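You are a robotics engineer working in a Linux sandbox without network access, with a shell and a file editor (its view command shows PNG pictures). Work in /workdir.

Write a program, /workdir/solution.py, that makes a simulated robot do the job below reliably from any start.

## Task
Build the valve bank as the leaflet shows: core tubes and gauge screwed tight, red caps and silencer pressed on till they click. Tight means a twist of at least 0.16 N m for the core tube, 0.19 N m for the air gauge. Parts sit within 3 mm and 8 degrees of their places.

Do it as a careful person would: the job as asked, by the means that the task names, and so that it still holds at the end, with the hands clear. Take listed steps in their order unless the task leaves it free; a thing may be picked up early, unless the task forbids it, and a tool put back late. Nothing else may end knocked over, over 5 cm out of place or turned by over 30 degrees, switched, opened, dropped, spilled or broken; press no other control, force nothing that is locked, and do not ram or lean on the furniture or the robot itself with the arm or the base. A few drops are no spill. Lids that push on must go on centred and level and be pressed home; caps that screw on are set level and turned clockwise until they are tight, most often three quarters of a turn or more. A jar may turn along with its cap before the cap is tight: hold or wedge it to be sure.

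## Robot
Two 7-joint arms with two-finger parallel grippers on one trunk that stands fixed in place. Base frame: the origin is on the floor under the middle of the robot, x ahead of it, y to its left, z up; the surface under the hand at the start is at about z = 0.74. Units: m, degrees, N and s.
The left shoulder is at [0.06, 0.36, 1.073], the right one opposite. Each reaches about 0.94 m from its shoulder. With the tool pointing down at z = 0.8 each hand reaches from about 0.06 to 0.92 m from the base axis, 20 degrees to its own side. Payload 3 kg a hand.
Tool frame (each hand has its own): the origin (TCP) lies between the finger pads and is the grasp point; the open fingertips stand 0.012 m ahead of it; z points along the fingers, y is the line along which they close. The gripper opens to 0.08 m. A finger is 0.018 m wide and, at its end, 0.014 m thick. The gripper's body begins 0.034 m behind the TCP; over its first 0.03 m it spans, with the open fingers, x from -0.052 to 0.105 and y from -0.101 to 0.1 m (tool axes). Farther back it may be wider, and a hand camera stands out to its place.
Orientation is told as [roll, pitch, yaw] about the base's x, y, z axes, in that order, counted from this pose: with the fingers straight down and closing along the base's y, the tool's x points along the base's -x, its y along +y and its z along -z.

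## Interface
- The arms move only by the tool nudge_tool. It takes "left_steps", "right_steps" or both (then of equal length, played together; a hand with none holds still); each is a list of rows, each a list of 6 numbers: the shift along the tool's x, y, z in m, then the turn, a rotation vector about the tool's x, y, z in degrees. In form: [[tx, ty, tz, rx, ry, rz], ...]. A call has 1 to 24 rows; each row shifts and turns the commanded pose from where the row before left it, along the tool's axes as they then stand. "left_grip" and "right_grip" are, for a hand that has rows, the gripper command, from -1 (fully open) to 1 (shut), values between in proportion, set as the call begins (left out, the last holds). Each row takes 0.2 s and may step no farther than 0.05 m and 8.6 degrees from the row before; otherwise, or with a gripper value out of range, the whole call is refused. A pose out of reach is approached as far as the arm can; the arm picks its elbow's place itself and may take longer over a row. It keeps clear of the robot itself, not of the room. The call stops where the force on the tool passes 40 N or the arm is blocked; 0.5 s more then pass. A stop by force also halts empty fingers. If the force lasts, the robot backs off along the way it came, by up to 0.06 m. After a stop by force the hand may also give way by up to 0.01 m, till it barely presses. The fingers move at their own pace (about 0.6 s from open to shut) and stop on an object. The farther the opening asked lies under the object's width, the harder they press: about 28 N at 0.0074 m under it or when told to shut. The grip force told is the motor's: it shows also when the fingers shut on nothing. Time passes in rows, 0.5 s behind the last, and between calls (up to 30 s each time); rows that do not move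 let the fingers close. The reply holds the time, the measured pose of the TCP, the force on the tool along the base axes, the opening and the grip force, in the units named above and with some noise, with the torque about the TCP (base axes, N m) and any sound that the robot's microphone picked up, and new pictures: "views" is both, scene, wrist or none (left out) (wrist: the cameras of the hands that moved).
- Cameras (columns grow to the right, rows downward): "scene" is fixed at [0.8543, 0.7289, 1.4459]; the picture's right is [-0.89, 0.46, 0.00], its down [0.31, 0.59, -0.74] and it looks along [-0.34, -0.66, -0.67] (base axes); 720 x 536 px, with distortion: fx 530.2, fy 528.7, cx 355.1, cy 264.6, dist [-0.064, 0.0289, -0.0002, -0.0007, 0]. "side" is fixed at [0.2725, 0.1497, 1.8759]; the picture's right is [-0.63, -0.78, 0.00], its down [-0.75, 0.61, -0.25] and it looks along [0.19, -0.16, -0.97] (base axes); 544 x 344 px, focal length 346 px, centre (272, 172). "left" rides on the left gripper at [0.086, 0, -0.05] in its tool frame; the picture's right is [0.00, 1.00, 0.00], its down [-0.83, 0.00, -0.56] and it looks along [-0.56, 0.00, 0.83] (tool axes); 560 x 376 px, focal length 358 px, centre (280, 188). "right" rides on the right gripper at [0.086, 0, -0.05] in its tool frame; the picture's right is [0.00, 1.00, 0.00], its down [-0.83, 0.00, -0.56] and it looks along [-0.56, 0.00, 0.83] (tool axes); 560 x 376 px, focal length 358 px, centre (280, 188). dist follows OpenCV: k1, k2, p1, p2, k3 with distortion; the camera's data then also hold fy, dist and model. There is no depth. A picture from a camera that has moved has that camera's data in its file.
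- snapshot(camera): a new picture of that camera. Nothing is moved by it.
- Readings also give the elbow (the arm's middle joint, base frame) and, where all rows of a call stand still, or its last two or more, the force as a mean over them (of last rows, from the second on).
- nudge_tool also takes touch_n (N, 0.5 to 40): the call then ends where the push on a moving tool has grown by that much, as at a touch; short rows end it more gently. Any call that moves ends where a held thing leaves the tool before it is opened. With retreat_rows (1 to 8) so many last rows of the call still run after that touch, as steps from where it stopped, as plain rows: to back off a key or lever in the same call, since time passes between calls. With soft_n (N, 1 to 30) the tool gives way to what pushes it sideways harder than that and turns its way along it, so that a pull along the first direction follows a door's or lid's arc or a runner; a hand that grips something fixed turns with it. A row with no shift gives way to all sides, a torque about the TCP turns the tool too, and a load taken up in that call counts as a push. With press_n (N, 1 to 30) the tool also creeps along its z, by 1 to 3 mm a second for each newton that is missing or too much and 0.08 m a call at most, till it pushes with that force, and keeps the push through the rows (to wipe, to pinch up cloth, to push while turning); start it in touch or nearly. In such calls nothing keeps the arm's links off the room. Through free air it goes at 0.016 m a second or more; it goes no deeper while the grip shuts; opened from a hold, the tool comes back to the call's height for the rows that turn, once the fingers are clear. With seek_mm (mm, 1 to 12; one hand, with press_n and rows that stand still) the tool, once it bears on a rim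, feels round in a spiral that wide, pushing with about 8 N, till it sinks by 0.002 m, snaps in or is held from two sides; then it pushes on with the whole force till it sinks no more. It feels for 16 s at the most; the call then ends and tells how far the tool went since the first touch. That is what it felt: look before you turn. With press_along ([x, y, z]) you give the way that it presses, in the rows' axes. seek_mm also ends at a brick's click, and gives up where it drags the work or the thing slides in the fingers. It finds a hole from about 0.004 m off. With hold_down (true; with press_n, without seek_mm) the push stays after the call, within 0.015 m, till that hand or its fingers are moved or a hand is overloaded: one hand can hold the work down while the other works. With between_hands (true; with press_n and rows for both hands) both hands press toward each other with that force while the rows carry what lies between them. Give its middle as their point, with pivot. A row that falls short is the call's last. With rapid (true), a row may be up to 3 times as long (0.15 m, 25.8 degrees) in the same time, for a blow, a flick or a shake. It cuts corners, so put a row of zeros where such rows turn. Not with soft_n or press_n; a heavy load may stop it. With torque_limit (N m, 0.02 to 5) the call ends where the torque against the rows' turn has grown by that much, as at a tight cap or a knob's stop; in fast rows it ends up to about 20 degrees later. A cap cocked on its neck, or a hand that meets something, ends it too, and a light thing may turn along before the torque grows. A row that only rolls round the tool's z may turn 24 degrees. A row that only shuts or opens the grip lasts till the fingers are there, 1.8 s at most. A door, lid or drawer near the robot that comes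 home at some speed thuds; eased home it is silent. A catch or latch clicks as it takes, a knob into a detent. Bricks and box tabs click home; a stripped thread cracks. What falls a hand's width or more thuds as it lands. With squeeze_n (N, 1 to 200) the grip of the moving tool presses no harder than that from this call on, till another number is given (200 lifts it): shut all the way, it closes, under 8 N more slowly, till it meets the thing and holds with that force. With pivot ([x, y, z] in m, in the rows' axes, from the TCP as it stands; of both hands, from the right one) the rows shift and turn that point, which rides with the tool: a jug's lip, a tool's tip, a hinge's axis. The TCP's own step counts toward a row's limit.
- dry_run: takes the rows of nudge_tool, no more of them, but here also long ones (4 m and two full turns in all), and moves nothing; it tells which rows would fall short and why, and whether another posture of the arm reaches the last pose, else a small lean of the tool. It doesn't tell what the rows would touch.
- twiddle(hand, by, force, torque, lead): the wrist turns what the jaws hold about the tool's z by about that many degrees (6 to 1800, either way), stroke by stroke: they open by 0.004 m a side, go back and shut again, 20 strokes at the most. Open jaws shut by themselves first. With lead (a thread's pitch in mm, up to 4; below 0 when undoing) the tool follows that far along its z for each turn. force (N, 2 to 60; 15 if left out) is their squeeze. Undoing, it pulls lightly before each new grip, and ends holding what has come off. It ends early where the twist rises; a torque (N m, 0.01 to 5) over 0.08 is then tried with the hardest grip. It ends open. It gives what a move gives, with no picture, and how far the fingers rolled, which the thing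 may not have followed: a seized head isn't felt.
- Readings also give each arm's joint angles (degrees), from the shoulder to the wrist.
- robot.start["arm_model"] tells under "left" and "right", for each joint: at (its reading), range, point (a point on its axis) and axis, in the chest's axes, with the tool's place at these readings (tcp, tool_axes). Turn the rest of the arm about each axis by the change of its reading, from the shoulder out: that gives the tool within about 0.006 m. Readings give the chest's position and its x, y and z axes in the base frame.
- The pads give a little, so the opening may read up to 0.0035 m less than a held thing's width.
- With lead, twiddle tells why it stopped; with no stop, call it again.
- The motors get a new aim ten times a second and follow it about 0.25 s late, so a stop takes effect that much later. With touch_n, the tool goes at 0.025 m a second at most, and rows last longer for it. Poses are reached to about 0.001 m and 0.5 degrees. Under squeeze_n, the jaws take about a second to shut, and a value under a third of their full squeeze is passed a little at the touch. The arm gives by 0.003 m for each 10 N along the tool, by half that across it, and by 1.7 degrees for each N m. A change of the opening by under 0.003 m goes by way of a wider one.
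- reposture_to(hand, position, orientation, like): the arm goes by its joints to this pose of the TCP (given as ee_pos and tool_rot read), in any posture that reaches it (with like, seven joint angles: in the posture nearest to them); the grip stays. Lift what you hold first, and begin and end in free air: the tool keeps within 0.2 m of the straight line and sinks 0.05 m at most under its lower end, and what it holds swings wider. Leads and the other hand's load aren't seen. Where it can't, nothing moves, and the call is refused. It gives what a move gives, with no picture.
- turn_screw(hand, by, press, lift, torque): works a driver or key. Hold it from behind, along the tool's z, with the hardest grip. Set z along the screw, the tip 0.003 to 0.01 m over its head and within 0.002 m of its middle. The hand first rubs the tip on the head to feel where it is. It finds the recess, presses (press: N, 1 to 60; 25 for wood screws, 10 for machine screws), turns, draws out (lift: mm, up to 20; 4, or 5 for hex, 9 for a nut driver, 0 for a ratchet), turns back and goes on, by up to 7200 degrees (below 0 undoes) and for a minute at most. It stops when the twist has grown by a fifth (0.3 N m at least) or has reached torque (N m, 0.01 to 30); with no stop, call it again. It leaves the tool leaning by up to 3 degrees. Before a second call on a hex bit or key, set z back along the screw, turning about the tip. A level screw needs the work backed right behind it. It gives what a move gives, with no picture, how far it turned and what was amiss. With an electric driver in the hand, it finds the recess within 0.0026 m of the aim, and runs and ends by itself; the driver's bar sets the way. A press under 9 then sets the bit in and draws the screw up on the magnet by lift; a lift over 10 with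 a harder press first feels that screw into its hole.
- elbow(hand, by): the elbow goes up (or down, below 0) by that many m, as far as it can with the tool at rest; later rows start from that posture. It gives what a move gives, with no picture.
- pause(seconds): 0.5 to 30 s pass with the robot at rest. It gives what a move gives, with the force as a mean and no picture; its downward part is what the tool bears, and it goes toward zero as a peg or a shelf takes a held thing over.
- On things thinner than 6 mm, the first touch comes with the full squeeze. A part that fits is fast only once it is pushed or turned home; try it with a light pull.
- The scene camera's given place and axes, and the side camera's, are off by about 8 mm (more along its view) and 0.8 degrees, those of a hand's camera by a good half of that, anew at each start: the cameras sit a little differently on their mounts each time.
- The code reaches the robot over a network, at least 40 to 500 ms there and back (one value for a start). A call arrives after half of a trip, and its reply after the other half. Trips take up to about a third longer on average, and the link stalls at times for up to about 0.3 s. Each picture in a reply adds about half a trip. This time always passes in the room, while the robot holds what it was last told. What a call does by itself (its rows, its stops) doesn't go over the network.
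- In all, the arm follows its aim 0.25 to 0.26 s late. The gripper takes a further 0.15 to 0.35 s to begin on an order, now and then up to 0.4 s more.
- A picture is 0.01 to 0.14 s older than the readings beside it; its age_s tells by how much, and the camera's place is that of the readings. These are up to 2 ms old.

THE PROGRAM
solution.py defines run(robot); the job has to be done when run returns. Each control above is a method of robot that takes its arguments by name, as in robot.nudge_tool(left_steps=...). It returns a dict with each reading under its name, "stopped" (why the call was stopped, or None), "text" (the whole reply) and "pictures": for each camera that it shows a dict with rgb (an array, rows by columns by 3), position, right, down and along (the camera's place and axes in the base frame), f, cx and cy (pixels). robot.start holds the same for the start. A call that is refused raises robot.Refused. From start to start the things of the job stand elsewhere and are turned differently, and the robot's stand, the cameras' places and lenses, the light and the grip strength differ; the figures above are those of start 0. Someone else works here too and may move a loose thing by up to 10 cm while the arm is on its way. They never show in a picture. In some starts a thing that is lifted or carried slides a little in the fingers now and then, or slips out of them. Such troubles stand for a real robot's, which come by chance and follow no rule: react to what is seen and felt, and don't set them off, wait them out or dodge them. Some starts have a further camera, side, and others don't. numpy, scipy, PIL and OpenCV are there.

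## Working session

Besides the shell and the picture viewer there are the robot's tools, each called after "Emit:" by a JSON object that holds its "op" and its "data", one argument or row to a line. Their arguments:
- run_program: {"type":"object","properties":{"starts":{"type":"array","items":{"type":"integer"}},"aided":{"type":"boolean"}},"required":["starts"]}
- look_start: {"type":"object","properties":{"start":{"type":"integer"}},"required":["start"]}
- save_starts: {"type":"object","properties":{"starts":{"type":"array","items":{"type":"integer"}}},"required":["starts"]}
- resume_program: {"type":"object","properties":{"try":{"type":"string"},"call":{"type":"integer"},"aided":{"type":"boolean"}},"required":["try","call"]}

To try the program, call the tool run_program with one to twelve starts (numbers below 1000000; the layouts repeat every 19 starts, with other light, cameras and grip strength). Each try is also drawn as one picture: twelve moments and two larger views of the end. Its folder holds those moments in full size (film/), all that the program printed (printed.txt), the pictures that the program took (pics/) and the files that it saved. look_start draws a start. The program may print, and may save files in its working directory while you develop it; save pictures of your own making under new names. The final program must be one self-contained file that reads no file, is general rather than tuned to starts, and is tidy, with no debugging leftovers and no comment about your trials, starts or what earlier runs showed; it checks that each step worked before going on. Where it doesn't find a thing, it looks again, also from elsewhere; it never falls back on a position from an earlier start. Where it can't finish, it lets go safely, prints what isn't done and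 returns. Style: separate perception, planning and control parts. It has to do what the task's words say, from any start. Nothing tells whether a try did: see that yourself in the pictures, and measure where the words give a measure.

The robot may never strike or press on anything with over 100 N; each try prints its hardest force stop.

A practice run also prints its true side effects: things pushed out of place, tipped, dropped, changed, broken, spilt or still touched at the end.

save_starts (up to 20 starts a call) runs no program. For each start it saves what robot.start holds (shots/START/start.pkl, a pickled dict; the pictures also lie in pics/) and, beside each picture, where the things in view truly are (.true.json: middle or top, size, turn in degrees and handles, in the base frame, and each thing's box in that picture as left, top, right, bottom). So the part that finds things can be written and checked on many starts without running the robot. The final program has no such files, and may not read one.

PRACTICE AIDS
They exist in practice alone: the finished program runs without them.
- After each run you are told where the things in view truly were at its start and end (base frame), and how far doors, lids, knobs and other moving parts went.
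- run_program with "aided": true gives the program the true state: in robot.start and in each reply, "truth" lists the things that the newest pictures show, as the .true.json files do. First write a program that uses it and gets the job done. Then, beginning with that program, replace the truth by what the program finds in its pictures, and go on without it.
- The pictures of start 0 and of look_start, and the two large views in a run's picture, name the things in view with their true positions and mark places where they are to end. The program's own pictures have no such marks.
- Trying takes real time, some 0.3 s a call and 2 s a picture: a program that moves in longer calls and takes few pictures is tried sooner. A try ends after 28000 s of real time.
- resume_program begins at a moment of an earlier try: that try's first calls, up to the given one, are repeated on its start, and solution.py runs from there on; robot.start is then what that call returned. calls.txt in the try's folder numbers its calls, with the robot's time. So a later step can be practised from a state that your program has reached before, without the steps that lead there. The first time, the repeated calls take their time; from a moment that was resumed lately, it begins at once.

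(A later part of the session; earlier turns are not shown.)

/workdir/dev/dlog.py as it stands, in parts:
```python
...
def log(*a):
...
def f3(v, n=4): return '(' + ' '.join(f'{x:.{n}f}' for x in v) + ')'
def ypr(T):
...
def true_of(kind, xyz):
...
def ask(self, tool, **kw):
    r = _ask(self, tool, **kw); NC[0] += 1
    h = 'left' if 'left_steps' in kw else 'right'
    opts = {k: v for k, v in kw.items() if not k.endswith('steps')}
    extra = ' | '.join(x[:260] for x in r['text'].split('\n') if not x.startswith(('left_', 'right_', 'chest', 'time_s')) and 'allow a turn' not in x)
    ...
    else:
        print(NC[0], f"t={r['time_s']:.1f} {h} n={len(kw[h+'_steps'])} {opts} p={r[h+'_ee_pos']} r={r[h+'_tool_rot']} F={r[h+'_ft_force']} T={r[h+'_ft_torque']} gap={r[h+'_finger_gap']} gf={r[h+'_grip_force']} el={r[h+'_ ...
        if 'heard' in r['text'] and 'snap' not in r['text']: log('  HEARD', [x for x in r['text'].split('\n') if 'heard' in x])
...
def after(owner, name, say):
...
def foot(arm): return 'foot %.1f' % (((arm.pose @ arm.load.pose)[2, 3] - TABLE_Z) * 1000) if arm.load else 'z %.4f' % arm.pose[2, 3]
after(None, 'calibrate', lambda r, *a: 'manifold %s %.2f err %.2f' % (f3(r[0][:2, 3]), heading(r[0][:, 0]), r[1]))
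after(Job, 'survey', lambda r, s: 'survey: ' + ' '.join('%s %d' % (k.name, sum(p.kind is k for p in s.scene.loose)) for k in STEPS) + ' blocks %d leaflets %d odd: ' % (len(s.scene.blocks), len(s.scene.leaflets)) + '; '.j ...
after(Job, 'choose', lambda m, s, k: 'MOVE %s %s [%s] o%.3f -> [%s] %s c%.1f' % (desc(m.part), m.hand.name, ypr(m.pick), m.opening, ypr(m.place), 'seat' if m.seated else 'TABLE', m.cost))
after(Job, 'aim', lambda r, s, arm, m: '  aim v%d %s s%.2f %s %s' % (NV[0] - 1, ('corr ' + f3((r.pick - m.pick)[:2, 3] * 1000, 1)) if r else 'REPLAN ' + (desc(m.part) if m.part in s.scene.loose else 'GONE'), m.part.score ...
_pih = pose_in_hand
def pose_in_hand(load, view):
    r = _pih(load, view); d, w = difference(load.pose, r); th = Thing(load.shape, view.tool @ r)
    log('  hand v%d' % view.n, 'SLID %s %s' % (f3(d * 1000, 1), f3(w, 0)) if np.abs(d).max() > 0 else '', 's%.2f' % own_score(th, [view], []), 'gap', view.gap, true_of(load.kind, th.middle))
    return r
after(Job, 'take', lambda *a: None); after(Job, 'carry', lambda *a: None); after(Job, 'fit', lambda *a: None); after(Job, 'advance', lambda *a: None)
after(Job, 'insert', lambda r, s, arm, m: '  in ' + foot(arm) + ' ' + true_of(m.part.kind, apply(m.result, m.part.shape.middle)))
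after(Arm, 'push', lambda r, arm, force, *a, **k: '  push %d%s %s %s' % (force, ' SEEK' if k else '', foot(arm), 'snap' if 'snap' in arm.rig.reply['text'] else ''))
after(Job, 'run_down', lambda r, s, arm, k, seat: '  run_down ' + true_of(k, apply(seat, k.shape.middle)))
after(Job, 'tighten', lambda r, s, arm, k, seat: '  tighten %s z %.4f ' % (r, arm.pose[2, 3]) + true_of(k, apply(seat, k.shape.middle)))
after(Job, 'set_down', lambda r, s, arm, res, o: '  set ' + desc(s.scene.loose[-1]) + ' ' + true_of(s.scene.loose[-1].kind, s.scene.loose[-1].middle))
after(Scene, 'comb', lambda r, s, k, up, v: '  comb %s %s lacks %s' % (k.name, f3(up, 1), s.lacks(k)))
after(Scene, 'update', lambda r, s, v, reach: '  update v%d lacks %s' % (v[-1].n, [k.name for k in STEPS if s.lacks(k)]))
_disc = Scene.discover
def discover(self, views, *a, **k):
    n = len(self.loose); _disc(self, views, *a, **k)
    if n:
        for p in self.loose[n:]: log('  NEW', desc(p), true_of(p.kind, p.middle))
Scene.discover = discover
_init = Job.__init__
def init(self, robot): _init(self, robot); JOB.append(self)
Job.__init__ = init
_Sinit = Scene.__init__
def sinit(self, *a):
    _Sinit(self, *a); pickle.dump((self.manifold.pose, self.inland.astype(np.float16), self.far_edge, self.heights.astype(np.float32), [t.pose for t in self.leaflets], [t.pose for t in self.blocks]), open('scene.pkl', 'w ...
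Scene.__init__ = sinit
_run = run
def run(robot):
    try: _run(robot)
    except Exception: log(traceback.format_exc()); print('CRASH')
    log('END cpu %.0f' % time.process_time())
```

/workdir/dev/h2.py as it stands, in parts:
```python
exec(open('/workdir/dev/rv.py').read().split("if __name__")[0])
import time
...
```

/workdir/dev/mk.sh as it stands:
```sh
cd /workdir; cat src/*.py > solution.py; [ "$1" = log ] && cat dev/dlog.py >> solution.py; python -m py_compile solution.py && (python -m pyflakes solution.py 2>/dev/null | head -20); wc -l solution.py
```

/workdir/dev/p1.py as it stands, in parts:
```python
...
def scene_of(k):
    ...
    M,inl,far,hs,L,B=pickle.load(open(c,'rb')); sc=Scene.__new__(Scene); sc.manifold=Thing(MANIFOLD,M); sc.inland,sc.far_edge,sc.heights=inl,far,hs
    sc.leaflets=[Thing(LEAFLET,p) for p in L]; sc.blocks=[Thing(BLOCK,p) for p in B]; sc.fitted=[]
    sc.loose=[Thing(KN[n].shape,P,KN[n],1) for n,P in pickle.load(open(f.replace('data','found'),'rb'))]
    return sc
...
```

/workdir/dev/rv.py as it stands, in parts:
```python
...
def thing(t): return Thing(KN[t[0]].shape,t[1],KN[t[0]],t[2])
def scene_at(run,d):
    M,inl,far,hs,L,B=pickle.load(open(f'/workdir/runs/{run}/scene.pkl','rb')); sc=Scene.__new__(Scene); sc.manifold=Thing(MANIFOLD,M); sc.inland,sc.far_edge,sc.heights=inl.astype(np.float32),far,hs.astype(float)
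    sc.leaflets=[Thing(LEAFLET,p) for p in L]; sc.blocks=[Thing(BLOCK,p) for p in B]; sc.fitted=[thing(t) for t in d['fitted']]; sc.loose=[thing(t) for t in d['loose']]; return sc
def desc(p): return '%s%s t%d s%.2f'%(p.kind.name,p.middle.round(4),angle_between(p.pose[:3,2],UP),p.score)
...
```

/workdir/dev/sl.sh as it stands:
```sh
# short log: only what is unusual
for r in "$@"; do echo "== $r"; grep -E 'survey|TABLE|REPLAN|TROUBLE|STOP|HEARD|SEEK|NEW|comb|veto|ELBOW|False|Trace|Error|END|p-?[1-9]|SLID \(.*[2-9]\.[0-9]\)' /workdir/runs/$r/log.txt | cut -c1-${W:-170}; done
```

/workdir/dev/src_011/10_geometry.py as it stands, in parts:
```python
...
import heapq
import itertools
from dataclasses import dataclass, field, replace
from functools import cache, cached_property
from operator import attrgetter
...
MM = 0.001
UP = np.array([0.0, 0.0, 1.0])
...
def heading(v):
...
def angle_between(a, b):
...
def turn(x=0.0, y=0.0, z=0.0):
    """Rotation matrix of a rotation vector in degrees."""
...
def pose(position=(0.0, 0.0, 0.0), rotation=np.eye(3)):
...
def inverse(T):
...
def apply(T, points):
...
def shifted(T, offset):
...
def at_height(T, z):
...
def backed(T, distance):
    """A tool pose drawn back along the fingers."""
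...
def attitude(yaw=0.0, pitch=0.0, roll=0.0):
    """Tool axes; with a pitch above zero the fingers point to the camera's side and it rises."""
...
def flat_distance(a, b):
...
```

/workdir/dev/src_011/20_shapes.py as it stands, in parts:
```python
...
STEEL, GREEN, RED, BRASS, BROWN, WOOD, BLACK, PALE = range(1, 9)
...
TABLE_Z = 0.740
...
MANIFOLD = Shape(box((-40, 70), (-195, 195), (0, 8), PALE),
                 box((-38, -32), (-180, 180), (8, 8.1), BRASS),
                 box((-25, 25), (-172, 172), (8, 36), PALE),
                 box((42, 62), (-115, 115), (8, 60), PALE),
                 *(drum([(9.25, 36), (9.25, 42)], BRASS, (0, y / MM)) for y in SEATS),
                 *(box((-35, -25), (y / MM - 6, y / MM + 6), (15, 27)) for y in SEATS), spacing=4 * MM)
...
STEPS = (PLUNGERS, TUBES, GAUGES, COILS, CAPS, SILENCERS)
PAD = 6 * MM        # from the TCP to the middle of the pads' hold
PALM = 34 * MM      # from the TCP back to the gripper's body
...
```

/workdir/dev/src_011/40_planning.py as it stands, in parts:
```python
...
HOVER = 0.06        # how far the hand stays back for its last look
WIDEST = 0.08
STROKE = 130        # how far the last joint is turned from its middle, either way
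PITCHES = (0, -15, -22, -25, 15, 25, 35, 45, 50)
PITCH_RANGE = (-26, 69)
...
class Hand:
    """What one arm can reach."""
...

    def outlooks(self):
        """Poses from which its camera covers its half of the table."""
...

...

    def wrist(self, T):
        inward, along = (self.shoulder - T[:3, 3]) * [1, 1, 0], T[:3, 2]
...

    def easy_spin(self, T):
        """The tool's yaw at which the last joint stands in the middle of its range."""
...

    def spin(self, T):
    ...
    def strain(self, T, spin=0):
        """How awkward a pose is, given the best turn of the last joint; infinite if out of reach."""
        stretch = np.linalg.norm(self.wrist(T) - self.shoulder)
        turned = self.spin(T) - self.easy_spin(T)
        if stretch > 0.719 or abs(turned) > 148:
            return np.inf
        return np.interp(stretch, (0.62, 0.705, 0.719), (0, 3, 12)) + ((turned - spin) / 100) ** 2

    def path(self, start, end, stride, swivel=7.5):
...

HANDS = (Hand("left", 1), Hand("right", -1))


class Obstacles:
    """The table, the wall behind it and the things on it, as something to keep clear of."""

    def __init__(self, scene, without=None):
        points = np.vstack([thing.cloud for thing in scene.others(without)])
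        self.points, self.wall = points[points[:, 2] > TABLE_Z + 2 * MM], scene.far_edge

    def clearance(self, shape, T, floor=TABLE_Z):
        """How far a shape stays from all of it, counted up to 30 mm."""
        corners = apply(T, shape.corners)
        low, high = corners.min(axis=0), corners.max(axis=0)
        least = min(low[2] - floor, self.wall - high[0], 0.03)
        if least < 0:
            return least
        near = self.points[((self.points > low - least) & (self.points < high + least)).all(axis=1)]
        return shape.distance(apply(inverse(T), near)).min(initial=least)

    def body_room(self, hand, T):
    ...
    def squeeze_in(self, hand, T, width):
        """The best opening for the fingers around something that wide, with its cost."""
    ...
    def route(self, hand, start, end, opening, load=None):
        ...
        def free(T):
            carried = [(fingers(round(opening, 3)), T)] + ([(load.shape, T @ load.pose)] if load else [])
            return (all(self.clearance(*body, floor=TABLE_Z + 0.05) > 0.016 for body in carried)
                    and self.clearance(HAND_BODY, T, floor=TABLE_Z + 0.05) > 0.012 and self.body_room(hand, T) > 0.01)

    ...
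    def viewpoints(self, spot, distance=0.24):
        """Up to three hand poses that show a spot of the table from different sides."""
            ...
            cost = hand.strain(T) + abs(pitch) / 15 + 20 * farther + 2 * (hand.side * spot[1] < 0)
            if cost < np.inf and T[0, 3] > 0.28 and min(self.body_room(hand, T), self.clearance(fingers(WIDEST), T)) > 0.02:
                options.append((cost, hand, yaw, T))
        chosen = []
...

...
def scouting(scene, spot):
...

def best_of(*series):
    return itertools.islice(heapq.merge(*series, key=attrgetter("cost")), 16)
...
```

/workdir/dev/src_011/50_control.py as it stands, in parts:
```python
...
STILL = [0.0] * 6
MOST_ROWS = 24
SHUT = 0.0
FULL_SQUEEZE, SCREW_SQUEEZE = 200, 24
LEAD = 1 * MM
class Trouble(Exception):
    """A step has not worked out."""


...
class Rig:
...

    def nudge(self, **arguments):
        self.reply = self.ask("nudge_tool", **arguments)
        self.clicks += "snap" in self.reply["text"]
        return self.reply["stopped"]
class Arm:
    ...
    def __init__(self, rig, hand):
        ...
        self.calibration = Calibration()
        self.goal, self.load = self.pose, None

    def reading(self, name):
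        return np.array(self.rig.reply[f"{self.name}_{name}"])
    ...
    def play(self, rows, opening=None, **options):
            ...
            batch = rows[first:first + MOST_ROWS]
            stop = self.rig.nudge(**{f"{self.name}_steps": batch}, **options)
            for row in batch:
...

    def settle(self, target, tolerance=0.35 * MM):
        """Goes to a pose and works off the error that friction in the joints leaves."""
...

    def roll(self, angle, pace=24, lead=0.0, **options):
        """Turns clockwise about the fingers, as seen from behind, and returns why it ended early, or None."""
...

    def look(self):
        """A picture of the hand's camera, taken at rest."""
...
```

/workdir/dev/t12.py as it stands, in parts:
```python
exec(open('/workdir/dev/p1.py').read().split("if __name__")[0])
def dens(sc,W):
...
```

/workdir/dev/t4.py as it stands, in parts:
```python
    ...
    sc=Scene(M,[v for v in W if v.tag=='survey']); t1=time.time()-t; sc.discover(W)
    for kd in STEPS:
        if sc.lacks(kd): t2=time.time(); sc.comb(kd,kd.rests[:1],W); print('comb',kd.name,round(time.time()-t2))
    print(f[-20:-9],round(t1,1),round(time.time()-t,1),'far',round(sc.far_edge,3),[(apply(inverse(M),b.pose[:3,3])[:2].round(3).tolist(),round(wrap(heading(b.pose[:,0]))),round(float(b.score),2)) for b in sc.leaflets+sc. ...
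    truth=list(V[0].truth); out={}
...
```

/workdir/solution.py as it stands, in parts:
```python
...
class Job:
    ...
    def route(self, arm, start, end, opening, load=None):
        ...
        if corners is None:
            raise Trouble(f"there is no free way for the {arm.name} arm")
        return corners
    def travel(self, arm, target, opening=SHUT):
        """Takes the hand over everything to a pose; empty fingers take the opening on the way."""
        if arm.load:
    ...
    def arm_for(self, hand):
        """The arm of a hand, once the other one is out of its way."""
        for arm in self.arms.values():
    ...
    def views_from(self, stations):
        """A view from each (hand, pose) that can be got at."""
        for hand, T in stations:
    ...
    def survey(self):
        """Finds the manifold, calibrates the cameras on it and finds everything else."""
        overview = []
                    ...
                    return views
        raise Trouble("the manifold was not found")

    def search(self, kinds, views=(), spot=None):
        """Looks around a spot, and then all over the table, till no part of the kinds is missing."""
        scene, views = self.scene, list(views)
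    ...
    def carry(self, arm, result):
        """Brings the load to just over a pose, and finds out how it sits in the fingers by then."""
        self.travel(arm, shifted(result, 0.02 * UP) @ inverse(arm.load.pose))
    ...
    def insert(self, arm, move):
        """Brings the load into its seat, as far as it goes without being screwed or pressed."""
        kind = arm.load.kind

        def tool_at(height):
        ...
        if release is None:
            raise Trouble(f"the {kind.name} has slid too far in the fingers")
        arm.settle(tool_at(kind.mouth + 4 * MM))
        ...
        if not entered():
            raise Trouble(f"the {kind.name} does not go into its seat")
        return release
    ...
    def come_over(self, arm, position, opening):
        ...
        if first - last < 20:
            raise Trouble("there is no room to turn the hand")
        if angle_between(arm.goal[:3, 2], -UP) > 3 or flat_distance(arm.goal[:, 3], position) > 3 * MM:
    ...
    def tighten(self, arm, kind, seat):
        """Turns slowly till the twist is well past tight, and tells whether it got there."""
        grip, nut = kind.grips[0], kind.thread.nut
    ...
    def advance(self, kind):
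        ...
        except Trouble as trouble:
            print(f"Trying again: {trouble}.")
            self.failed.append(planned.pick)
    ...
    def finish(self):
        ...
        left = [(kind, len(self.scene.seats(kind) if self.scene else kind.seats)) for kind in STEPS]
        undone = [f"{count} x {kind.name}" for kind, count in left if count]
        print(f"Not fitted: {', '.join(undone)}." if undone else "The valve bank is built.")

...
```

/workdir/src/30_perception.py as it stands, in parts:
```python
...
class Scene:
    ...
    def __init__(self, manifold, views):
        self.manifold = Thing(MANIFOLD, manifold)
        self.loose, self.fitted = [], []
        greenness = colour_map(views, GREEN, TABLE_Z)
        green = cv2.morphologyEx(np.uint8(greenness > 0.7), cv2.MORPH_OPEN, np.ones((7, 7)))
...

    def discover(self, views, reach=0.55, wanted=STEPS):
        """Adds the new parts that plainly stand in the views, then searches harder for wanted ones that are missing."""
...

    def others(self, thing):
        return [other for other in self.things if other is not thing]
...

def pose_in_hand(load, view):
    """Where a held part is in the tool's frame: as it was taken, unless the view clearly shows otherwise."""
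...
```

```bash
cd /workdir && grep -n -B3 -A2 'left the tool' runs/011_start19/replies.txt | cut -c1-330; head -3 runs/011_start19/replies.txt | cut -c1-420
```

```text
407-407 t=655.1 right n=12 {'touch_n': 6} p=[0.6251 -0.1676 0.7825] r=[0.1 0.2 150.3] F=[0.0 0.6 -1.1] T=[0.02 0.0 0.02] gap=0.0574 gf=0.2 el=1.2695 q=[-9.0 39.5 27.1 114.1 -32.0 33.7 -110.3] 
408-408 t=655.8 right n=1 {} p=[0.625 -0.1678 0.7825] r=[0.1 0.2 150.2] F=[0.5 -0.4 0.2] T=[0.0 0.0 0.0] gap=0.0574 gf=0.1 el=1.2696 q=[-9.0 39.5 27.1 114.1 -32.0 33.7 -110.3] 
409-409 t=657.5 right n=1 {'squeeze_n': 200 'right_grip': 1.0} p=[0.625 -0.1678 0.7823] r=[0.1 0.2 150.2] F=[0.3 0.3 0.4] T=[-0.01 0.01 0.01] gap=0.041 gf=44.0 el=1.2716 q=[-9.0 39.5 27.1 114.1 -32.0 33.7 -110.3] 
410:410 t=659.7 right n=15 {} p=[0.6073 -0.1692 0.8538] r=[0.2 0.2 169.6] F=[-1.1 -0.5 0.7] T=[0.01 -0.04 -0.04] gap=0.0001 gf=33.9 el=1.3145 q=[-17.4 30.0 36.7 119.8 -28.9 39.0 -130.9] stopped in row 8 (right hand): the held thing left the tool; the commanded pose is now the measured one
411-411 t=660.4 right n=1 {'squeeze_n': 200 'right_grip': 1.0} p=[0.6074 -0.169 0.8537] r=[0.2 0.2 169.6] F=[0.3 0.0 0.2] T=[-0.01 -0.01 0.01] gap=0.0001 gf=33.8 el=1.3145 q=[-17.4 30.0 36.8 119.8 -28.9 38.9 -130.9] 
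412-412 t=661.6 right n=3 {} p=[0.607 -0.1691 0.8835] r=[0.2 0.2 169.6] F=[0.0 0.7 0.2] T=[-0.01 0.03 -0.03] gap=0.0001 gf=34.3 el=1.3245 q=[-19.4 26.5 39.4 120.0 -25.6 41.7 -133.0] 
1 t=2.5 right n=8 {'squeeze_n': 200 'right_grip': -1.0} p=[0.3298 -0.5204 1.0499] r=[0.0 0.0 0.0] F=[0.7 -0.1 0.1] T=[0.0 -0.02 0.01] gap=0.0799 gf=0.1 el=1.3581 q=[-16.3 -43.6 -13.8 159.9 -10.6 63.3 -21.6] 
2 dry left {'stopped': None, 'every row is in reach': ''} every row is in reach
3 t=5.4 left n=11 {'squeeze_n': 200 'left_grip': -1.0} p=[0.3289 0.4693 1.0006] r=[0.0 0.0 0.0] F=[1.3 0.4 0.1] T=[0.03 0.02 0.0] gap=0.0799 gf=0.1 el=1.3522 q=[-9.2 -45.2 -14.5 168.4 -12.2 56.5 -12.7] 
```

```bash
cd /workdir && cat > src/60_job.py <<'E'


class Cell:
    """Both arms and the scene: takes the hands about and looks for things."""

    def __init__(self, robot):
        self.rig = Rig(robot)
        self.arms = {hand: Arm(self.rig, hand) for hand in HANDS}
        self.scene = None

    def route(self, arm, target, opening):
        if self.scene is None:
            return [target]
        width = arm.gap if arm.load else max(opening, arm.gap)
        return Obstacles(self.scene).route(arm.hand, arm.goal, target, width, arm.load)

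    def travel(self, arm, target, opening=SHUT):
        """Takes the hand over everything to a pose; empty fingers take the opening on the way."""
        corners = self.route(arm, target, opening)
        if corners is None:
            raise Trouble(f"there is no free way for the {arm.name} arm")
        if arm.load:
            arm.move(*corners, stride=0.025)
        else:
            arm.move(*corners, opening=opening, squeeze_n=FULL_SQUEEZE)

    def visit(self, arm, target):
        """Takes the empty hand to a pose if it can get there, and tells whether it did."""
        corners = self.route(arm, target, WIDEST)
        with suppress(Trouble):
            if corners and arm.reaches(corners):
                self.travel(arm, target, WIDEST)
                return True
        return False

    def park(self, arm):
        if not close(arm.goal, arm.hand.parked, 0.01, 5) and not self.visit(arm, arm.hand.parked):
            arm.unwind()

    def arm_for(self, hand):
        """The arm of a hand, once the other one is out of its way."""
        for arm in self.arms.values():
            if arm.hand is not hand:
                self.park(arm)
        return self.arms[hand]

    def views_from(self, stations):
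        """A view from each (hand, pose) that can be got at."""
        for hand, T in stations:
            arm = self.arm_for(hand)
            if self.visit(arm, T):
                yield arm.look()

    def survey(self):
        """Finds the manifold, calibrates the cameras on it and finds everything else."""
        overview = []
        for yaw in (0, 40, -40):
            overview += self.views_from(outlooks(yaw))
            manifold = find_manifold(overview)
            if manifold is not None:
                views = overview + list(self.views_from(tours(manifold)))
                manifold, error = calibrate(views, manifold)
                if error < 1.0:
                    self.scene = Scene(manifold, overview)
                    self.scene.discover(views)
                    self.scene.comb(STEPS, views, upright=True)
                    return self.search(STEPS, views=views)
        raise Defeat("the manifold was not found")

    def search(self, kinds, spot=None, views=()):
        """Looks around a spot, and then all over the table, till no part of the kinds is missing."""
        scene, views = self.scene, list(views)

        def look(stations):
            for view in self.views_from(itertools.takewhile(lambda _: any(map(scene.lacks, kinds)), stations)):
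                views.append(view)
                scene.update(views[-3:], kinds)

        if spot is not None:
            look(Obstacles(scene).viewpoints(spot))
            scene.comb(kinds, views, near=spot)
        look(outlooks(yaw=25, first=spot))
        scene.comb(kinds, views)
        look(scouting(scene, spot))

    def reconsider(self, kind):
        """Resets the arms, looks again at the parts of a kind and searches for any that are in doubt."""
        for hand in HANDS:
            self.park(self.arm_for(hand))
            self.arms[hand].unwind()
        for part in self.scene.parts(kind):
            views = list(self.views_from(Obstacles(self.scene).viewpoints(part.middle)))
            self.scene.update(views, [kind])
            if part in self.scene.loose and part.score < SURE and rest_of(part):
                self.scene.disbelieve(part)
        self.search([kind])


class Screwing:
    """Screws in a part that sits on its thread, by turning the hand about the fingers."""

    def __init__(self, cell, arm, kind, seat):
        self.cell, self.arm, self.kind, self.seat = cell, arm, kind, seat[:3, 3]
        self.thread, self.turned = kind.thread, 0.0
        self.width, self.height = kind.grips[0].width * MM, kind.grips[0].point[2] * MM + PAD

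    def come_over(self, position, opening):
        """Brings the open hand over the part, wound back; returns how far it is free to turn there."""
        arm = self.arm
        first, last = Obstacles(self.cell.scene).stroke(arm.hand, position, opening)
        if first - last < 20:
            raise Defeat("there is no room to turn the hand")
        if angle_between(arm.goal[:3, 2], -UP) > 3 or flat_distance(arm.goal[:, 3], position) > 3 * MM:
            arm.back_off()
            self.cell.travel(arm, pose(position + HOVER * UP, attitude(first)), opening + 8 * MM)
            arm.feel(pose(position, attitude(first)), force=6, stride=5 * MM)
        arm.grip(opening)
        arm.roll(arm.hand.spin(arm.goal) - first)
        return first - last

    def run_down(self):
        """Turns the part down its thread in long strokes; the hand may hold it already. Ends open."""
        arm, opening, jams = self.arm, self.width + 9 * MM, 0
        enough = self.turned + self.thread.angle + 60
        while self.turned < enough:
            rise = self.kind.travel * max(1 - self.turned / self.thread.angle, 0)
            position = self.seat + (self.height + rise) * UP
            if arm.gap < self.width + 2 * MM:
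                span = arm.hand.spin(arm.goal) - Obstacles(self.cell.scene).stroke(arm.hand, position, opening)[1]
            else:
                span = self.come_over(position, opening)
                arm.settle(pose(position, attitude(arm.hand.spin(arm.goal))), tolerance=0.6 * MM)
                arm.grip(SHUT, squeeze=SCREW_SQUEEZE)
                if abs(arm.gap - self.width) > 3 * MM:
                    arm.grip(opening)
                    raise Trouble(f"the {self.kind.name} is not on its seat")
            start = arm.hand.spin(arm.pose)
            stop = arm.roll(span, lead=LEAD, torque_limit=0.1, squeeze_n=SCREW_SQUEEZE)
            stroke = start - arm.hand.spin(arm.pose)
            jammed = stop and self.turned + stroke < 0.85 * self.thread.angle
            if jammed:
                jams += 1
                arm.roll(-stroke, lead=LEAD)
            else:
                self.turned += max(stroke, 10)
            arm.grip(opening)
            if jams > 5:
                raise Defeat(f"the {self.kind.name} jams in its thread")
            if stop and not jammed:
                return

    def is_down(self, T):
        """Feels with the palm for the part's top; leaves the hand just clear of it."""
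        arm = self.arm
        arm.settle(shifted(T, 4 * MM * UP), tolerance=0.6 * MM)
        if not arm.feel(shifted(T, -3 * MM * UP), force=3) or arm.pose[2, 3] > T[2, 3] + 0.4 * MM:
            return False
        arm.settle(at_height(T, arm.pose[2, 3] + 0.6 * MM))
        return True

    def tighten(self):
        """Turns slowly till the twist is well past tight, and tells whether it got there."""
        arm, nut = self.arm, self.thread.nut
        height = self.kind.shape.corners[:, 2].max() - PALM + 1.6 * MM if nut else self.height
        position, opening = self.seat + height * UP, nut + 11 * MM if nut else self.width + 9 * MM
        for _ in range(4):
            span = self.come_over(position, opening)
            arm.roll(max(span / 2 - 25, 0))
            wound = pose(position, attitude(arm.hand.spin(arm.goal)))
            if not nut:
                arm.settle(wound)
            elif not self.is_down(wound):
                return False
            arm.grip(SHUT, squeeze=SCREW_SQUEEZE)
            stop = arm.roll(min(span, 48), pace=2, torque_limit=self.thread.tight + 0.08)
            arm.grip(opening)
            if stop and "torque" in stop:
                return True
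        return False

    def run(self):
        for _ in range(3):
            try:
                self.run_down()
                if self.tighten():
                    return
            except Trouble as trouble:
                if self.turned < 360:
                    raise
                print(f"Trying again: {trouble}.")
                self.arm.grip(self.arm.gap + 6 * MM)
        raise Defeat(f"the {self.kind.name} does not get tight")


class Errand:
    """One move of one part, from the last look at it till the hand has backed off."""

    def __init__(self, cell, move):
        self.cell, self.scene, self.move = cell, cell.scene, move
        self.arm, self.part, self.kind = cell.arm_for(move.hand), move.part, move.part.kind

    def aim(self):
        """Looks at the part from close by and corrects the move."""
        arm, move, part, before = self.arm, self.move, self.part, self.part.pose
        self.cell.travel(arm, backed(move.pick, HOVER), move.opening)
        view = arm.look()
        self.scene.review(part, [view])
        self.scene.discover([view], reach=0.22, wanted=())
        pick = part.pose @ inverse(before) @ move.pick
        if part not in self.scene.loose or not close(pick, move.pick, 8 * MM, 12):
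            raise Trouble(f"the {self.kind.name} is not where it was thought to be")
        _, opening = Obstacles(self.scene, without=part).squeeze_in(arm.hand, pick, move.width)
        if opening is None:
            raise Trouble(f"the fingers have no room at the {self.kind.name}")
        self.move = replace(move, pick=pick, opening=opening)

    def take(self):
        arm, move, part = self.arm, self.move, self.part
        arm.move(backed(move.pick, HOVER - 5 * MM), opening=move.opening)
        if arm.feel(move.pick, force=6, stride=5 * MM) and not close(arm.pose, move.pick, 1.5 * MM, 3):
            raise Trouble(f"the fingers met something on their way to the {self.kind.name}")
        arm.settle(move.pick, tolerance=0.6 * MM)
        arm.grip(SHUT)
        if arm.gap < EMPTY:
            self.scene.disbelieve(part)
        if abs(arm.gap - move.width + 0.5 * MM) > 3 * MM:
            raise Trouble(f"the fingers did not close on the {self.kind.name}")
        self.scene.loose.remove(part)
        arm.load = replace(part, pose=inverse(move.pick) @ part.pose)

    def carry(self, result):
        """Brings the load to just over a pose, and finds out how it sits in the fingers by then."""
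        arm = self.arm
        self.cell.travel(arm, shifted(result, 0.02 * UP) @ inverse(arm.load.pose))
        view = arm.look()
        if arm.gap < EMPTY:
            raise Trouble(f"the {self.kind.name} has slipped out")
        arm.load.pose = pose_in_hand(arm.load, view)

    def lower(self, target, opening):
        """Lowers the load toward a pose till it touches, and lets go."""
        self.arm.feel(target, force=2)
        if self.arm.gap < EMPTY:
            raise Trouble(f"the {self.kind.name} has slipped out")
        self.scene.loose.append(self.scene.settled(self.arm.let_go(opening)))

    def set_down(self, result, opening):
        self.carry(result)
        place = result @ inverse(self.arm.load.pose)
        self.arm.move(shifted(place, 0.012 * UP))
        self.lower(shifted(place, -6 * MM * UP), opening)

    def insert(self):
        """Brings the load into its seat, as far as it goes without being screwed or pressed.

        Returns how far the fingers may open there."""
        arm, move, kind = self.arm, self.move, self.kind

        def tool_at(height):
            return at_height(move.result, TABLE_Z + height) @ inverse(arm.load.pose)

        def entered():
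            if arm.gap < EMPTY:
                raise Trouble(f"the {kind.name} has slipped out")
            return (arm.pose @ arm.load.pose)[2, 3] < TABLE_Z + kind.entered

        self.carry(at_height(move.result, TABLE_Z + kind.mouth))
        _, release = Obstacles(self.scene).squeeze_in(arm.hand, tool_at(kind.home), move.width)
        if release is None:
            raise Trouble(f"the {kind.name} has slid too far in the fingers")
        arm.settle(tool_at(kind.mouth + 4 * MM))
        arm.feel(tool_at(kind.home - 3 * MM), force=4)
        for attempt in range(4):
            if entered():
                break
            if attempt % 2 and not kind.round:
                held = arm.goal @ arm.load.pose
                turns = [held @ pose(rotation=turn(z=yaw)) @ inverse(arm.load.pose) for yaw in (3, -3, 0)]
                arm.push(6, arm.rows_through(turns, stride=MM, swivel=1))
            else:
                arm.push(8, seek_mm=3)
        if not entered():
            raise Trouble(f"the {kind.name} does not go into its seat")
        if (arm.pose @ arm.load.pose)[2, 3] > TABLE_Z + kind.home + kind.travel + 1.5 * MM:
            arm.push(6)
        return release

    def press_home(self, clicks):
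        """Presses till the part clicks; if none is heard, it has to withstand a light pull."""
        arm = self.arm
        for force in (10, 16, 24):
            if self.cell.rig.clicks == clicks:
                arm.push(force)
        if self.cell.rig.clicks == clicks and not arm.is_held_fast():
            raise Trouble(f"the {self.kind.name} has not clicked")

    def fit(self):
        arm, kind, clicks = self.arm, self.kind, self.cell.rig.clicks
        release = self.insert()
        if kind.clicks:
            self.press_home(clicks)
        if kind.thread and angle_between(arm.goal[:3, 2], -UP) < 3:
            arm.load = None
        else:
            arm.let_go(release)
        if kind.thread:
            Screwing(self.cell, arm, kind, self.move.result).run()

    def check(self):
        """Looks whether the part has stayed on its seat."""
        fitted = Thing(self.kind.shape, self.move.result, self.kind)
        if is_missing(fitted, self.arm.look(), self.scene.things):
            raise Trouble(f"the {self.kind.name} is not seen on its seat")
        self.scene.fitted.append(fitted)

    def abort(self):
        """Gets the hand free: a load goes back where it came from, or else straight down."""
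        arm, move = self.arm, self.move
        if arm.load:
            arm.grip(SHUT)
        for put_away in (lambda: self.set_down(self.part.pose, move.opening),
                         lambda: self.lower(at_height(arm.goal, TABLE_Z), move.opening)):
            with suppress(Trouble):
                if arm.load and arm.gap > EMPTY:
                    put_away()
        arm.let_go(max(arm.gap + 4 * MM, move.opening) if arm.reading("grip_force") > 3 else arm.gap)
        with suppress(Trouble):
            arm.back_off()

    def run(self):
        try:
            self.aim()
            self.take()
            if self.move.seated:
                self.fit()
            else:
                self.set_down(self.move.result, self.move.release)
            self.arm.back_off()
            if self.move.seated:
                self.check()
        except (Trouble, Defeat):
            self.abort()
            raise


def choose(cell, kind, failed):
    """The best move that has not failed before and that the arm can make; None if there is none."""
    for move in next_moves(cell.scene, kind):
        if any(close(move.pick, pick, 6 * MM, 25) for pick in failed):
            continue
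        arm = cell.arm_for(move.hand)
        corners = whole_way(cell.scene, move, arm.goal)
        if corners and arm.reaches(corners):
            return move
    return None


def fit_all(cell, kind):
    """Does one step of the leaflet."""
    failed, setbacks = [], 0
    for _ in range(6 * len(kind.seats) + 14):
        if not cell.scene.seats(kind):
            return
        move = choose(cell, kind, failed)
        if move is None:
            failed, setbacks = [], setbacks + 1
            if setbacks > 3:
                break
            cell.reconsider(kind)
            continue
        try:
            Errand(cell, move).run()
        except Trouble as trouble:
            print(f"Trying again: {trouble}.")
            failed.append(move.pick)
            cell.search([move.part.kind], spot=cell.arms[move.hand].pose[:3, 3])
    if cell.scene.seats(kind):
        raise Defeat(f"no further {kind.name} could be fitted")


def report(scene):
    counts = [(kind, len(scene.seats(kind) if scene else kind.seats)) for kind in STEPS]
    undone = [f"{count} x {kind.name}" for kind, count in counts if count]
    print(f"Not fitted: {', '.join(undone)}." if undone else "The valve bank is built.")


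def run(robot):
    cell = Cell(robot)
    try:
        cell.survey()
        for kind in STEPS:
            fit_all(cell, kind)
    except (Trouble, Defeat) as reason:
        print(f"Giving up: {reason}.")
    for arm in cell.arms.values():
        with suppress(Trouble):
            cell.park(arm)
    report(cell.scene)
E
python - <<'E'
p='/workdir/src/10_geometry.py'; s=open(p).read()
s=s.replace("import itertools\n","import itertools\nfrom contextlib import suppress\n")
open(p,'w').write(s)

p='/workdir/src/50_control.py'; s=open(p).read()
s=s.replace("SHUT = 0.0\n","SHUT, EMPTY = 0.0, 4 * MM\n")
s=s.replace('''    """A step has not worked out."""
''','''    """A step has not worked out, and may be tried again."""


class Defeat(Exception):
    """The job cannot be finished."""
''')
s=s.replace('''    def nudge(self, **arguments):
        self.reply = self.ask("nudge_tool", **arguments)
''','''    def act(self, tool, **arguments):
        """Makes a call that moves the robot and returns why it was stopped, or None."""
        self.reply = self.ask(tool, **arguments)
''')
s=s.replace('''self.rig.nudge(**{''','''self.rig.act("nudge_tool", **{''')
s=s.replace('''        self.goal, self.load = self.pose, None
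''','''        self.goal, self.load = self.pose, None
        self.first_posture = self.reading("joint angles").tolist()
''')
s=s.replace('''    def settle(self''','''    def back_off(self):
        self.move(backed(self.goal, HOVER), stride=0.02)

    def unwind(self):
        """Rises as far as it can and goes to the parked pose by its joints, into a posture like the first."""
        parked = self.hand.parked
        self.play(self.rows_through([at_height(self.goal, parked[2, 3] + 0.03)], stride=0.03))
        self.rig.act("reposture_to", hand=self.name, position=parked[:3, 3].tolist(), orientation=[0, 0, 0],
                     like=self.first_posture)
        self.goal = self.pose

    def settle(self''')
s=s.replace('''    def roll(self''','''    def is_held_fast(self):
        """Eases off a push, and tells whether the load then withstands a light pull."""
        for _ in range(12):
            self.play([STILL] * 3)
            if self.reading("ft_force")[2] < 1.5:
                break
            self.move(shifted(self.goal, 0.2 * MM * self.reading("ft_force")[2] * UP))
        return self.feel(shifted(self.goal, 3 * MM * UP), force=4, stride=0.25 * MM)

    def roll(self''')
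s=s.replace('''    def look(self):''','''    def let_go(self, opening):
        """Opens the fingers and returns the load, if any, as it was left."""
        part, self.load = self.load and replace(self.load, pose=self.pose @ self.load.pose), None
        self.grip(opening)
        return part

    def look(self):''')
open(p,'w').write(s)

p='/workdir/src/40_planning.py'; s=open(p).read()
a=s.index("    def outlooks(self):"); b=s.index("    def wrist(self, T):")
s=s[:a]+s[b:]
s=s.replace('''    def easy_spin(self, T):''','''    def stretch(self, T):
        return np.linalg.norm(self.wrist(T) - self.shoulder)

    def easy_spin(self, T):''')
s=s.replace('''        stretch = np.linalg.norm(self.wrist(T) - self.shoulder)
        turned = self.spin(T) - self.easy_spin(T)
        if stretch > 0.719 or abs(turned) > 148:
            return np.inf
        return np.interp(stretch, (0.62, 0.705, 0.719), (0, 3, 12)) + ((turned - spin) / 100) ** 2
''','''        stretch, turned = self.stretch(T), self.spin(T) - self.easy_spin(T)
        if not FOLDED < stretch < STRETCHED or abs(turned) > 148:
            return np.inf
        return (np.interp(stretch, (FOLDED, 0.26, 0.62, 0.705, STRETCHED), (6, 0, 0, 3, 12))
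                + ((turned - spin) / 100) ** 2)
''')
s=s.replace('''PITCHES = (0''','''FOLDED, STRETCHED = 0.215, 0.719        # the least and the most from the shoulder to the wrist
PITCHES = (0''')
s=s.replace('''HANDS = (Hand("left", 1), Hand("right", -1))
''','''HANDS = (Hand("left", 1), Hand("right", -1))


def outlooks(yaw, first=None):
    """Hands and poses from which the cameras cover the table, beginning on the side of a spot."""
    stations = ((0.33, 0.47, 0), (0.33, 0.15, 0), (0.48, 0.0, 0), (0.63, 0.15, 0), (0.66, 0.33, 50),
                (0.66, 0.5, 0), (0.52, 0.42, -100))
    hands = HANDS if first is None or first[1] > 0 else HANDS[::-1]
    return [(hand, pose((x, y * hand.side, 1.0), attitude((turned + yaw) * hand.side)))
            for hand in hands for x, y, turned in stations]


def tours(manifold):
    """Hands and poses from which each camera sees the collars from many sides."""
    stations = ((0.0, 0.19, 0, 0), (0.0, 0.16, -90, 0), (0.0, 0.18, -160, 0), (0.06, 0.21, -90, -12),
                (0.02, 0.17, 50, 0), (0.045, 0.14, 0, 20), (0.06, 0.125, 0, 0))
    return [(hand, pose(manifold[:3, 3] + (0, y * hand.side, z), attitude(yaw * hand.side, pitch)))
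            for hand in HANDS[::-1] for y, z, yaw, pitch in stations]
''')
s=s.replace('''            return (all(self.clearance(*body, floor=TABLE_Z + 0.05) > 0.016 for body in carried)
''','''            return (hand.stretch(T) > FOLDED
                    and all(self.clearance(*body, floor=TABLE_Z + 0.05) > 0.016 for body in carried)
''')
s=s.replace('''            if cost < np.inf and T[0, 3] > 0.28 and min(self.body_room(hand, T), self.clearance(fingers(WIDEST), T)) > 0.02:
''','''            if (cost < np.inf and T[0, 3] > 0.28 and hand.stretch(T) > 0.25
                    and min(self.body_room(hand, T), self.clearance(fingers(WIDEST), T)) > 0.02):
''')
s=s.replace('''def best_of(''','''def whole_way(scene, move, start):
    """The corners of the hand's way from a pose through a whole move; None if there is no free way."""
    kind, load = move.part.kind, replace(move.part, pose=inverse(move.pick) @ move.part.pose)
    over = shifted(move.place, (0.02 + move.seated * (kind.mouth - kind.home)) * UP)
    there = Obstacles(scene).route(move.hand, start, backed(move.pick, HOVER), move.opening)
    on = there and Obstacles(scene, without=move.part).route(move.hand, move.pick, over, move.width, load)
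    return on and [*there, move.pick, *on, move.place]


def best_of(''')
open(p,'w').write(s)

p='/workdir/src/30_perception.py'; s=open(p).read()
s=s.replace("        self.loose, self.fitted = [], []\n","        self.loose, self.fitted, self.phantoms = [], [], []\n")
a=s.index("    def discover("); b=s.index("    def others(")
s=s[:a]+'''    def discover(self, views, wanted=STEPS, reach=0.55, fresh=slice(None)):
        """Adds the new parts that plainly stand in the fresh views, then searches harder for missing ones."""
        for thorough, colour in itertools.product((False, True), (JET, RED, BRASS, BROWN, PALE)):
            kinds = [kind for kind in STEPS if kind.telltale == colour or {kind.telltale, colour} == {BRASS, BROWN}]
            if thorough:
                kinds = [kind for kind in kinds if kind in wanted and self.lacks(kind)]
            tried = []
            for view, (u, v) in self.traces(colour, views[fresh], reach) if kinds else []:
                foot, head = (view.on_plane((u, v), TABLE_Z + z) * [1, 1, 0] for z in (0, 0.04))
                if any(flat_distance(foot + head, other) < 0.025 for other in tried) or any(
                        view.outline(part.shape.solids, part.pose, margin=2)[v, u] for part in self.loose
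                        if part.kind in kinds and flat_distance(head, part.middle) < 0.1):
                    continue
                tried.append(foot + head)
                part = self.identify(kinds, foot, head, views, self.things, thorough)
                if part and (thorough or part.score > SURE):
                    self.admit(part)
                if thorough and all(self.sure_of(kind) for kind in kinds):
                    break

    def admit(self, part):
        """Adds a part that is missing; a spare one, or one where none turned out to be, has to be surer."""
        rival = 0 if self.lacks(part.kind) else min((other.score for other in self.parts(part.kind)), default=SURE)
        if any(phantom.kind is part.kind and flat_distance(phantom.middle, part.middle) < 0.012
               and rest_of(phantom) == rest_of(part) for phantom in self.phantoms):
            rival = SURE
        if part.score > max(LIKELY, min(rival, SURE)):
            self.loose.append(part)

    def disbelieve(self, part):
        self.loose.remove(part)
        self.phantoms.append(part)

    def comb(self, kinds, views, upright=False, near=None):
        """Looks for missing parts where no colour gives them away: on their seats, and pale ones on the manifold."""
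        tile = np.array([(x, y, 0) for x, y in itertools.product(np.arange(-5, 6) * 2.7 * MM, repeat=2)])
        tiles = [apply(self.manifold.pose, tile + (x, y, 0))
                 for x, y in itertools.product(np.arange(-0.04, 0.08, 0.027), np.arange(-0.2, 0.21, 0.027))]
        tiles = [spots for spots in tiles if near is None or flat_distance(spots.mean(axis=0), near) < 0.11]
        for kind in filter(self.lacks, kinds):
            fits = [Thing(kind.shape, shifted(seat, kind.travel * UP), kind) for seat in self.seats(kind)]
            fits = [replace(fit, score=own_score(fit, views, self.things)) for fit in fits]
            for up, spots in itertools.product(kind.rests[:1 if upright else 2], tiles) if kind.telltale == PALE else ():
                fits += self.search(kind, up, spots, views, self.things)
            for fit in sorted(fits, key=BY_SCORE, reverse=True):
                if all(fit.clearance(other) > -3 * MM for other in self.loose):
                    self.admit(fit)

    def review(self, part, views):
        """Brings a loose part in line with new views, and forgets it if they show that it is gone."""
        others = self.others(part)
        fit = refine(part, views, others, part.freedoms)
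        fit.score = own_score(fit, views, others)
        if flat_distance(fit.middle, part.middle) > 4 * MM and fit.score < LIKELY:
            fit.score = 0.0
        if fit.score < SURE:
            spot = part.middle * [1, 1, 0]
            fit = max(filter(None, [fit, self.identify([part.kind], spot, spot, views, others)]), key=BY_SCORE)
        if fit.score < POSSIBLE:
            self.disbelieve(part)
        else:
            part.pose, part.score = fit.pose, fit.score

    def update(self, views, wanted, reach=0.55):
        """Reviews the loose parts that the views show well, and adds those that are new in the last one."""
        for part in list(self.loose):
            near = [view for view in views if np.linalg.norm(view.camera[:3, 3] - part.middle) < 0.4]
            if sum(s.share for s in Match(part, near, self.others(part)).sightings) > 1.2:
                self.review(part, near)
        self.discover(views, wanted, reach, fresh=slice(-1, None))

'''+s[b:]
s=s.replace('''def pose_in_hand(''','''def is_missing(thing, view, others):
    """Whether a view that ought to show a thing shows that it is not there."""
    match = Match(thing, [view], others)
    return bool(match.sightings) and match.rate(thing.pose[None], broad=True)[0] < -0.5


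def pose_in_hand(''')
open(p,'w').write(s)
E
grep -n "import copy" -A8 src/10_geometry.py; sh dev/mk.sh
```

```text
6:import copy
7-import heapq
8-import itertools
9-from contextlib import suppress
10-from dataclasses import dataclass, field, replace
11-from functools import cache, cached_property
12-from operator import attrgetter
13-
14-import cv2
1887 solution.py
```

```bash
cd /workdir && wc -l src/* && python - <<'E'
p='dev/dlog.py'; s=open(p).read()
a=s.index("after(None, 'calibrate'"); b=s.index("_disc = Scene.discover")
s=s[:a]+'''after(None, 'calibrate', lambda r, *a: 'manifold %s %.2f err %.2f' % (f3(r[0][:2, 3]), heading(r[0][:, 0]), r[1]))
after(Cell, 'survey', lambda r, s: 'survey: ' + ' '.join('%s %d' % (k.name, sum(p.kind is k for p in s.scene.loose)) for k in STEPS) + ' blocks %d leaflets %d odd: ' % (len(s.scene.blocks), len(s.scene.leaflets)) + '; '.join(desc(p) for p in s.scene.loose if rest_of(p)))
after(None, 'choose', lambda m, *a: 'MOVE %s %s [%s] o%.3f -> [%s] %s c%.1f' % (desc(m.part), m.hand.name, ypr(m.pick), m.opening, ypr(m.place), 'seat' if m.seated else 'TABLE', m.cost) if m else 'NO MOVE')
_aim = Errand.aim
def aim(s):
    m = s.move
    try: _aim(s)
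    finally: log('  aim v%d corr %s %s %s' % (NV[0] - 1, f3((s.move.pick - m.pick)[:2, 3] * 1000, 1), desc(s.part) if s.move is m else 's%.2f' % s.part.score, true_of(s.kind, s.part.middle)))
Errand.aim = aim
_pih = pose_in_hand
def pose_in_hand(load, view):
    r = _pih(load, view); d, w = difference(load.pose, r); th = Thing(load.shape, view.tool @ r)
    log('  hand v%d' % view.n, 'SLID %s %s' % (f3(d * 1000, 1), f3(w, 0)) if np.abs(d).max() > 1e-6 else '', 's%.2f' % own_score(th, [view], []), 'gap', view.gap, true_of(load.kind, th.middle))
    return r
_miss = is_missing
def is_missing(thing, view, others):
    r = _miss(thing, view, others); m = Match(thing, [view], others)
    log('  check v%d' % view.n, thing.kind.name, 'MISSING' if r else '', m.sightings and 'share %.2f broad %.2f col %.2f edge %.2f' % (m.sightings[0].share, m.rate(thing.pose[None], True)[0], *[x[0] for x in m.fits(thing.pose[None], True)]), true_of(thing.kind, thing.middle))
    return r
for _n in ('aim', 'take', 'carry', 'fit', 'check', 'lower'): after(Errand, _n, lambda *a: None)
after(Errand, 'abort', lambda r, s: '  ABORTED gap %.4f' % s.arm.gap)
after(Errand, 'insert', lambda r, s: '  in ' + foot(s.arm) + ' ' + true_of(s.kind, apply(s.move.result, s.kind.shape.middle)))
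after(Arm, 'push', lambda r, arm, force, *a, **k: '  push %d%s %s %s' % (force, ' seek' if k else '', foot(arm), 'snap' if 'snap' in arm.rig.reply['text'] else ''))
after(Arm, 'unwind', lambda r, arm: '  UNWIND ' + arm.name)
after(Arm, 'is_held_fast', lambda r, arm: '  PULL %s' % r)
after(Cell, 'reconsider', lambda r, s, k: '  RECONSIDERED ' + k.name)
after(Screwing, 'run_down', lambda r, s: '  run_down %d' % s.turned)
after(Screwing, 'tighten', lambda r, s: '  tighten %s z %.4f ' % (r, s.arm.pose[2, 3]))
after(Errand, 'set_down', lambda r, s, res, o: '  set ' + desc(s.scene.loose[-1]) + ' ' + true_of(s.scene.loose[-1].kind, s.scene.loose[-1].middle))
_comb = Scene.comb
def comb(s, kinds, views, **k):
    n, t, L = len(s.loose), time.process_time(), [x.name for x in kinds if s.lacks(x)]; _comb(s, kinds, views, **k)
    if L: log('  comb', L, list(k), 'cpu %.0f' % (time.process_time() - t), [desc(p) for p in s.loose[n:]])
Scene.comb = comb
after(Scene, 'update', lambda r, s, v, *a: '  update v%d lacks %s' % (v[-1].n, [k.name for k in STEPS if s.lacks(k)]))
after(Scene, 'disbelieve', lambda r, s, p: '  GONE ' + desc(p))
'''+s[b:]
s=s.replace("""_init = Job.__init__""","""_init = Cell.__init__""").replace("Job.__init__ = init","Cell.__init__ = init")
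s=s.replace("""    h = 'left' if 'left_steps' in kw else 'right'
""","""    h = kw.get('hand') or ('left' if 'left_steps' in kw else 'right')
""").replace("n={len(kw[h+'_steps'])}","n={len(kw.get(h+'_steps', []))}")
s=s.replace("""    n = len(self.loose); _disc(self, views, *a, **k)
    if n:
        for p in self.loose[n:]: log""","""    n = len(self.loose); _disc(self, views, *a, **k)
    if n or self.fitted:
        for p in self.loose[n:]: log""")
s=s.replace("    log('END cpu","    log('FINAL', [(t['name'], t['centre'], t['tilt']) for t in JOB[0].rig.reply.get('truth') or []][:0])\n    log('END cpu")
open(p,'w').write(s)
open('dev/sl.sh','w').write('''# short log: only what is unusual
for r in "$@"; do echo "== $r"; grep -E 'odd: [a-z]|TABLE|TROUBLE|STOP|HEARD|NEW|comb|ELBOW|False|Trace|Error|END|SLID|UNWIND|PULL|RECONS|NO MOVE|MISSING|GONE' /workdir/runs/$r/log.txt | cut -c1-${W:-170}; done
''')
p='dev/rv.py'; s=open(p).read(); s=s.replace("sc.manifold=Thing(MANIFOLD,M);","sc.manifold=Thing(MANIFOLD,M); sc.phantoms=[];"); open(p,'w').write(s)
p='dev/p1.py'; s=open(p).read(); s=s.replace("sc.fitted=[]\n","sc.fitted=[]; sc.phantoms=[]\n"); open(p,'w').write(s)
p='dev/t4.py'; s=open(p).read()
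a=s.index("    for kd in STEPS:"); b=s.index("    print(f[-20")
s=s[:a]+"    sc.comb(STEPS,W,upright=True)\n"+s[b:]; open(p,'w').write(s)
E
sh dev/mk.sh log; (timeout 550 python dev/p1.py 0 1 2 3 > /tmp/a.txt 2>&1 &  timeout 550 python dev/p1.py 4 5 6 7 8 > /tmp/b.txt 2>&1; wait); cat /tmp/a.txt /tmp/b.txt | cut -c1-170
```

```text
  190 src/10_geometry.py
  129 src/20_shapes.py
  639 src/30_perception.py
  368 src/40_planning.py
  163 src/50_control.py
  398 src/60_job.py
 1887 total
2000 solution.py
start19
  moves 18 time 15
start21
  moves 18 time 16
start24
  moves 18 time 23
start27
   cap 0 right 0.716 0.028 0.753 y160 p0 0.04 -> 0.568 0.054 0.836 y90 p0 0.04 True c6.4 t1.3 (3, np.float64(0.87)) (3, np.float64(0.84))
  moves 18 time 31
start29
   plunger 0 right 0.856 -0.404 0.776 y40 p0 0.028 -> 0.668 -0.060 0.804 y75 p0 0.028 True c9.5 t0.3 (3, np.float64(1.05)) (3, np.float64(0.85))
   plunger 0 right 0.874 -0.233 0.776 y20 p-15 0.028 -> 0.429 -0.001 0.776 y60 p-15 0.028 False c4.7 t1.5 (3, np.float64(0.86)) (3, np.float64(0.85))
   coil 0 left 0.782 0.017 0.776 y-65 p0 0.039 -> 0.430 0.023 0.776 y-90 p0 0.046 False c9.6 t1.4 (3, np.float64(0.86)) (3, np.float64(0.86))
   air gauge 2 right 0.437 -0.108 0.765 y-9 p-25 0.057 -> 0.669 -0.125 0.805 y-75 p65 0.057 True c8.0 t3.9 (3, np.float64(0.87)) (3, np.float64(0.85))
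   cap 0 left 0.835 0.156 0.756 y-30 p-15 0.04 -> 0.430 0.002 0.756 y-90 p-15 0.04 False c3.8 t1.3 (3, np.float64(0.9)) (3, np.float64(0.88))
   cap 0 right 0.859 -0.277 0.756 y20 p-15 0.04 -> 0.430 -0.002 0.756 y90 p-15 0.04 False c4.0 t1.5 (3, np.float64(0.9)) (3, np.float64(0.85))
  moves 22 time 21
start32
   plunger 1 left 0.716 0.392 0.753 y-89 p0 0.028 -> 0.430 -0.011 0.753 y-90 p0 0.028 False c-5.8 t4.4 (3, np.float64(0.86)) (3, np.float64(0.83))
   plunger 1 right 0.430 -0.013 0.756 y90 p-22 0.028 -> 0.425 0.008 0.773 y120 p65 0.028 False c5.1 t2.8 (3, np.float64(0.86)) (3, np.float64(0.85))
  moves 20 time 18
start34
  moves 18 time 21
start36
  STUCK plunger [] 0
start37
   core tube 0 right 0.892 -0.396 0.775 y10 p-22 0.033 -> 0.430 -0.002 0.775 y90 p-22 0.033 False c5.1 t1.2 (3, np.float64(0.87)) (3, np.float64(0.88))
   coil 0 left 0.703 -0.080 0.769 y173 p0 0.08 -> 0.591 -0.090 0.817 y-90 p0 0.08 True c6.9 t0.1 (3, np.float64(0.87)) (3, np.float64(0.87))
   cap 2 right 0.834 -0.490 0.756 y0 p-22 0.04 -> 0.426 0.007 0.758 y120 p50 0.04 False c10.7 t7.0 (3, np.float64(0.9)) (3, np.float64(0.89))
   cap 1 right 0.431 -0.002 0.759 y120 p-22 0.04 -> 0.427 0.005 0.755 y120 p50 0.04 False c15.0 t4.6 (3, np.float64(0.83)) (3, np.float64(0.83))
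  moves 21 time 24
```

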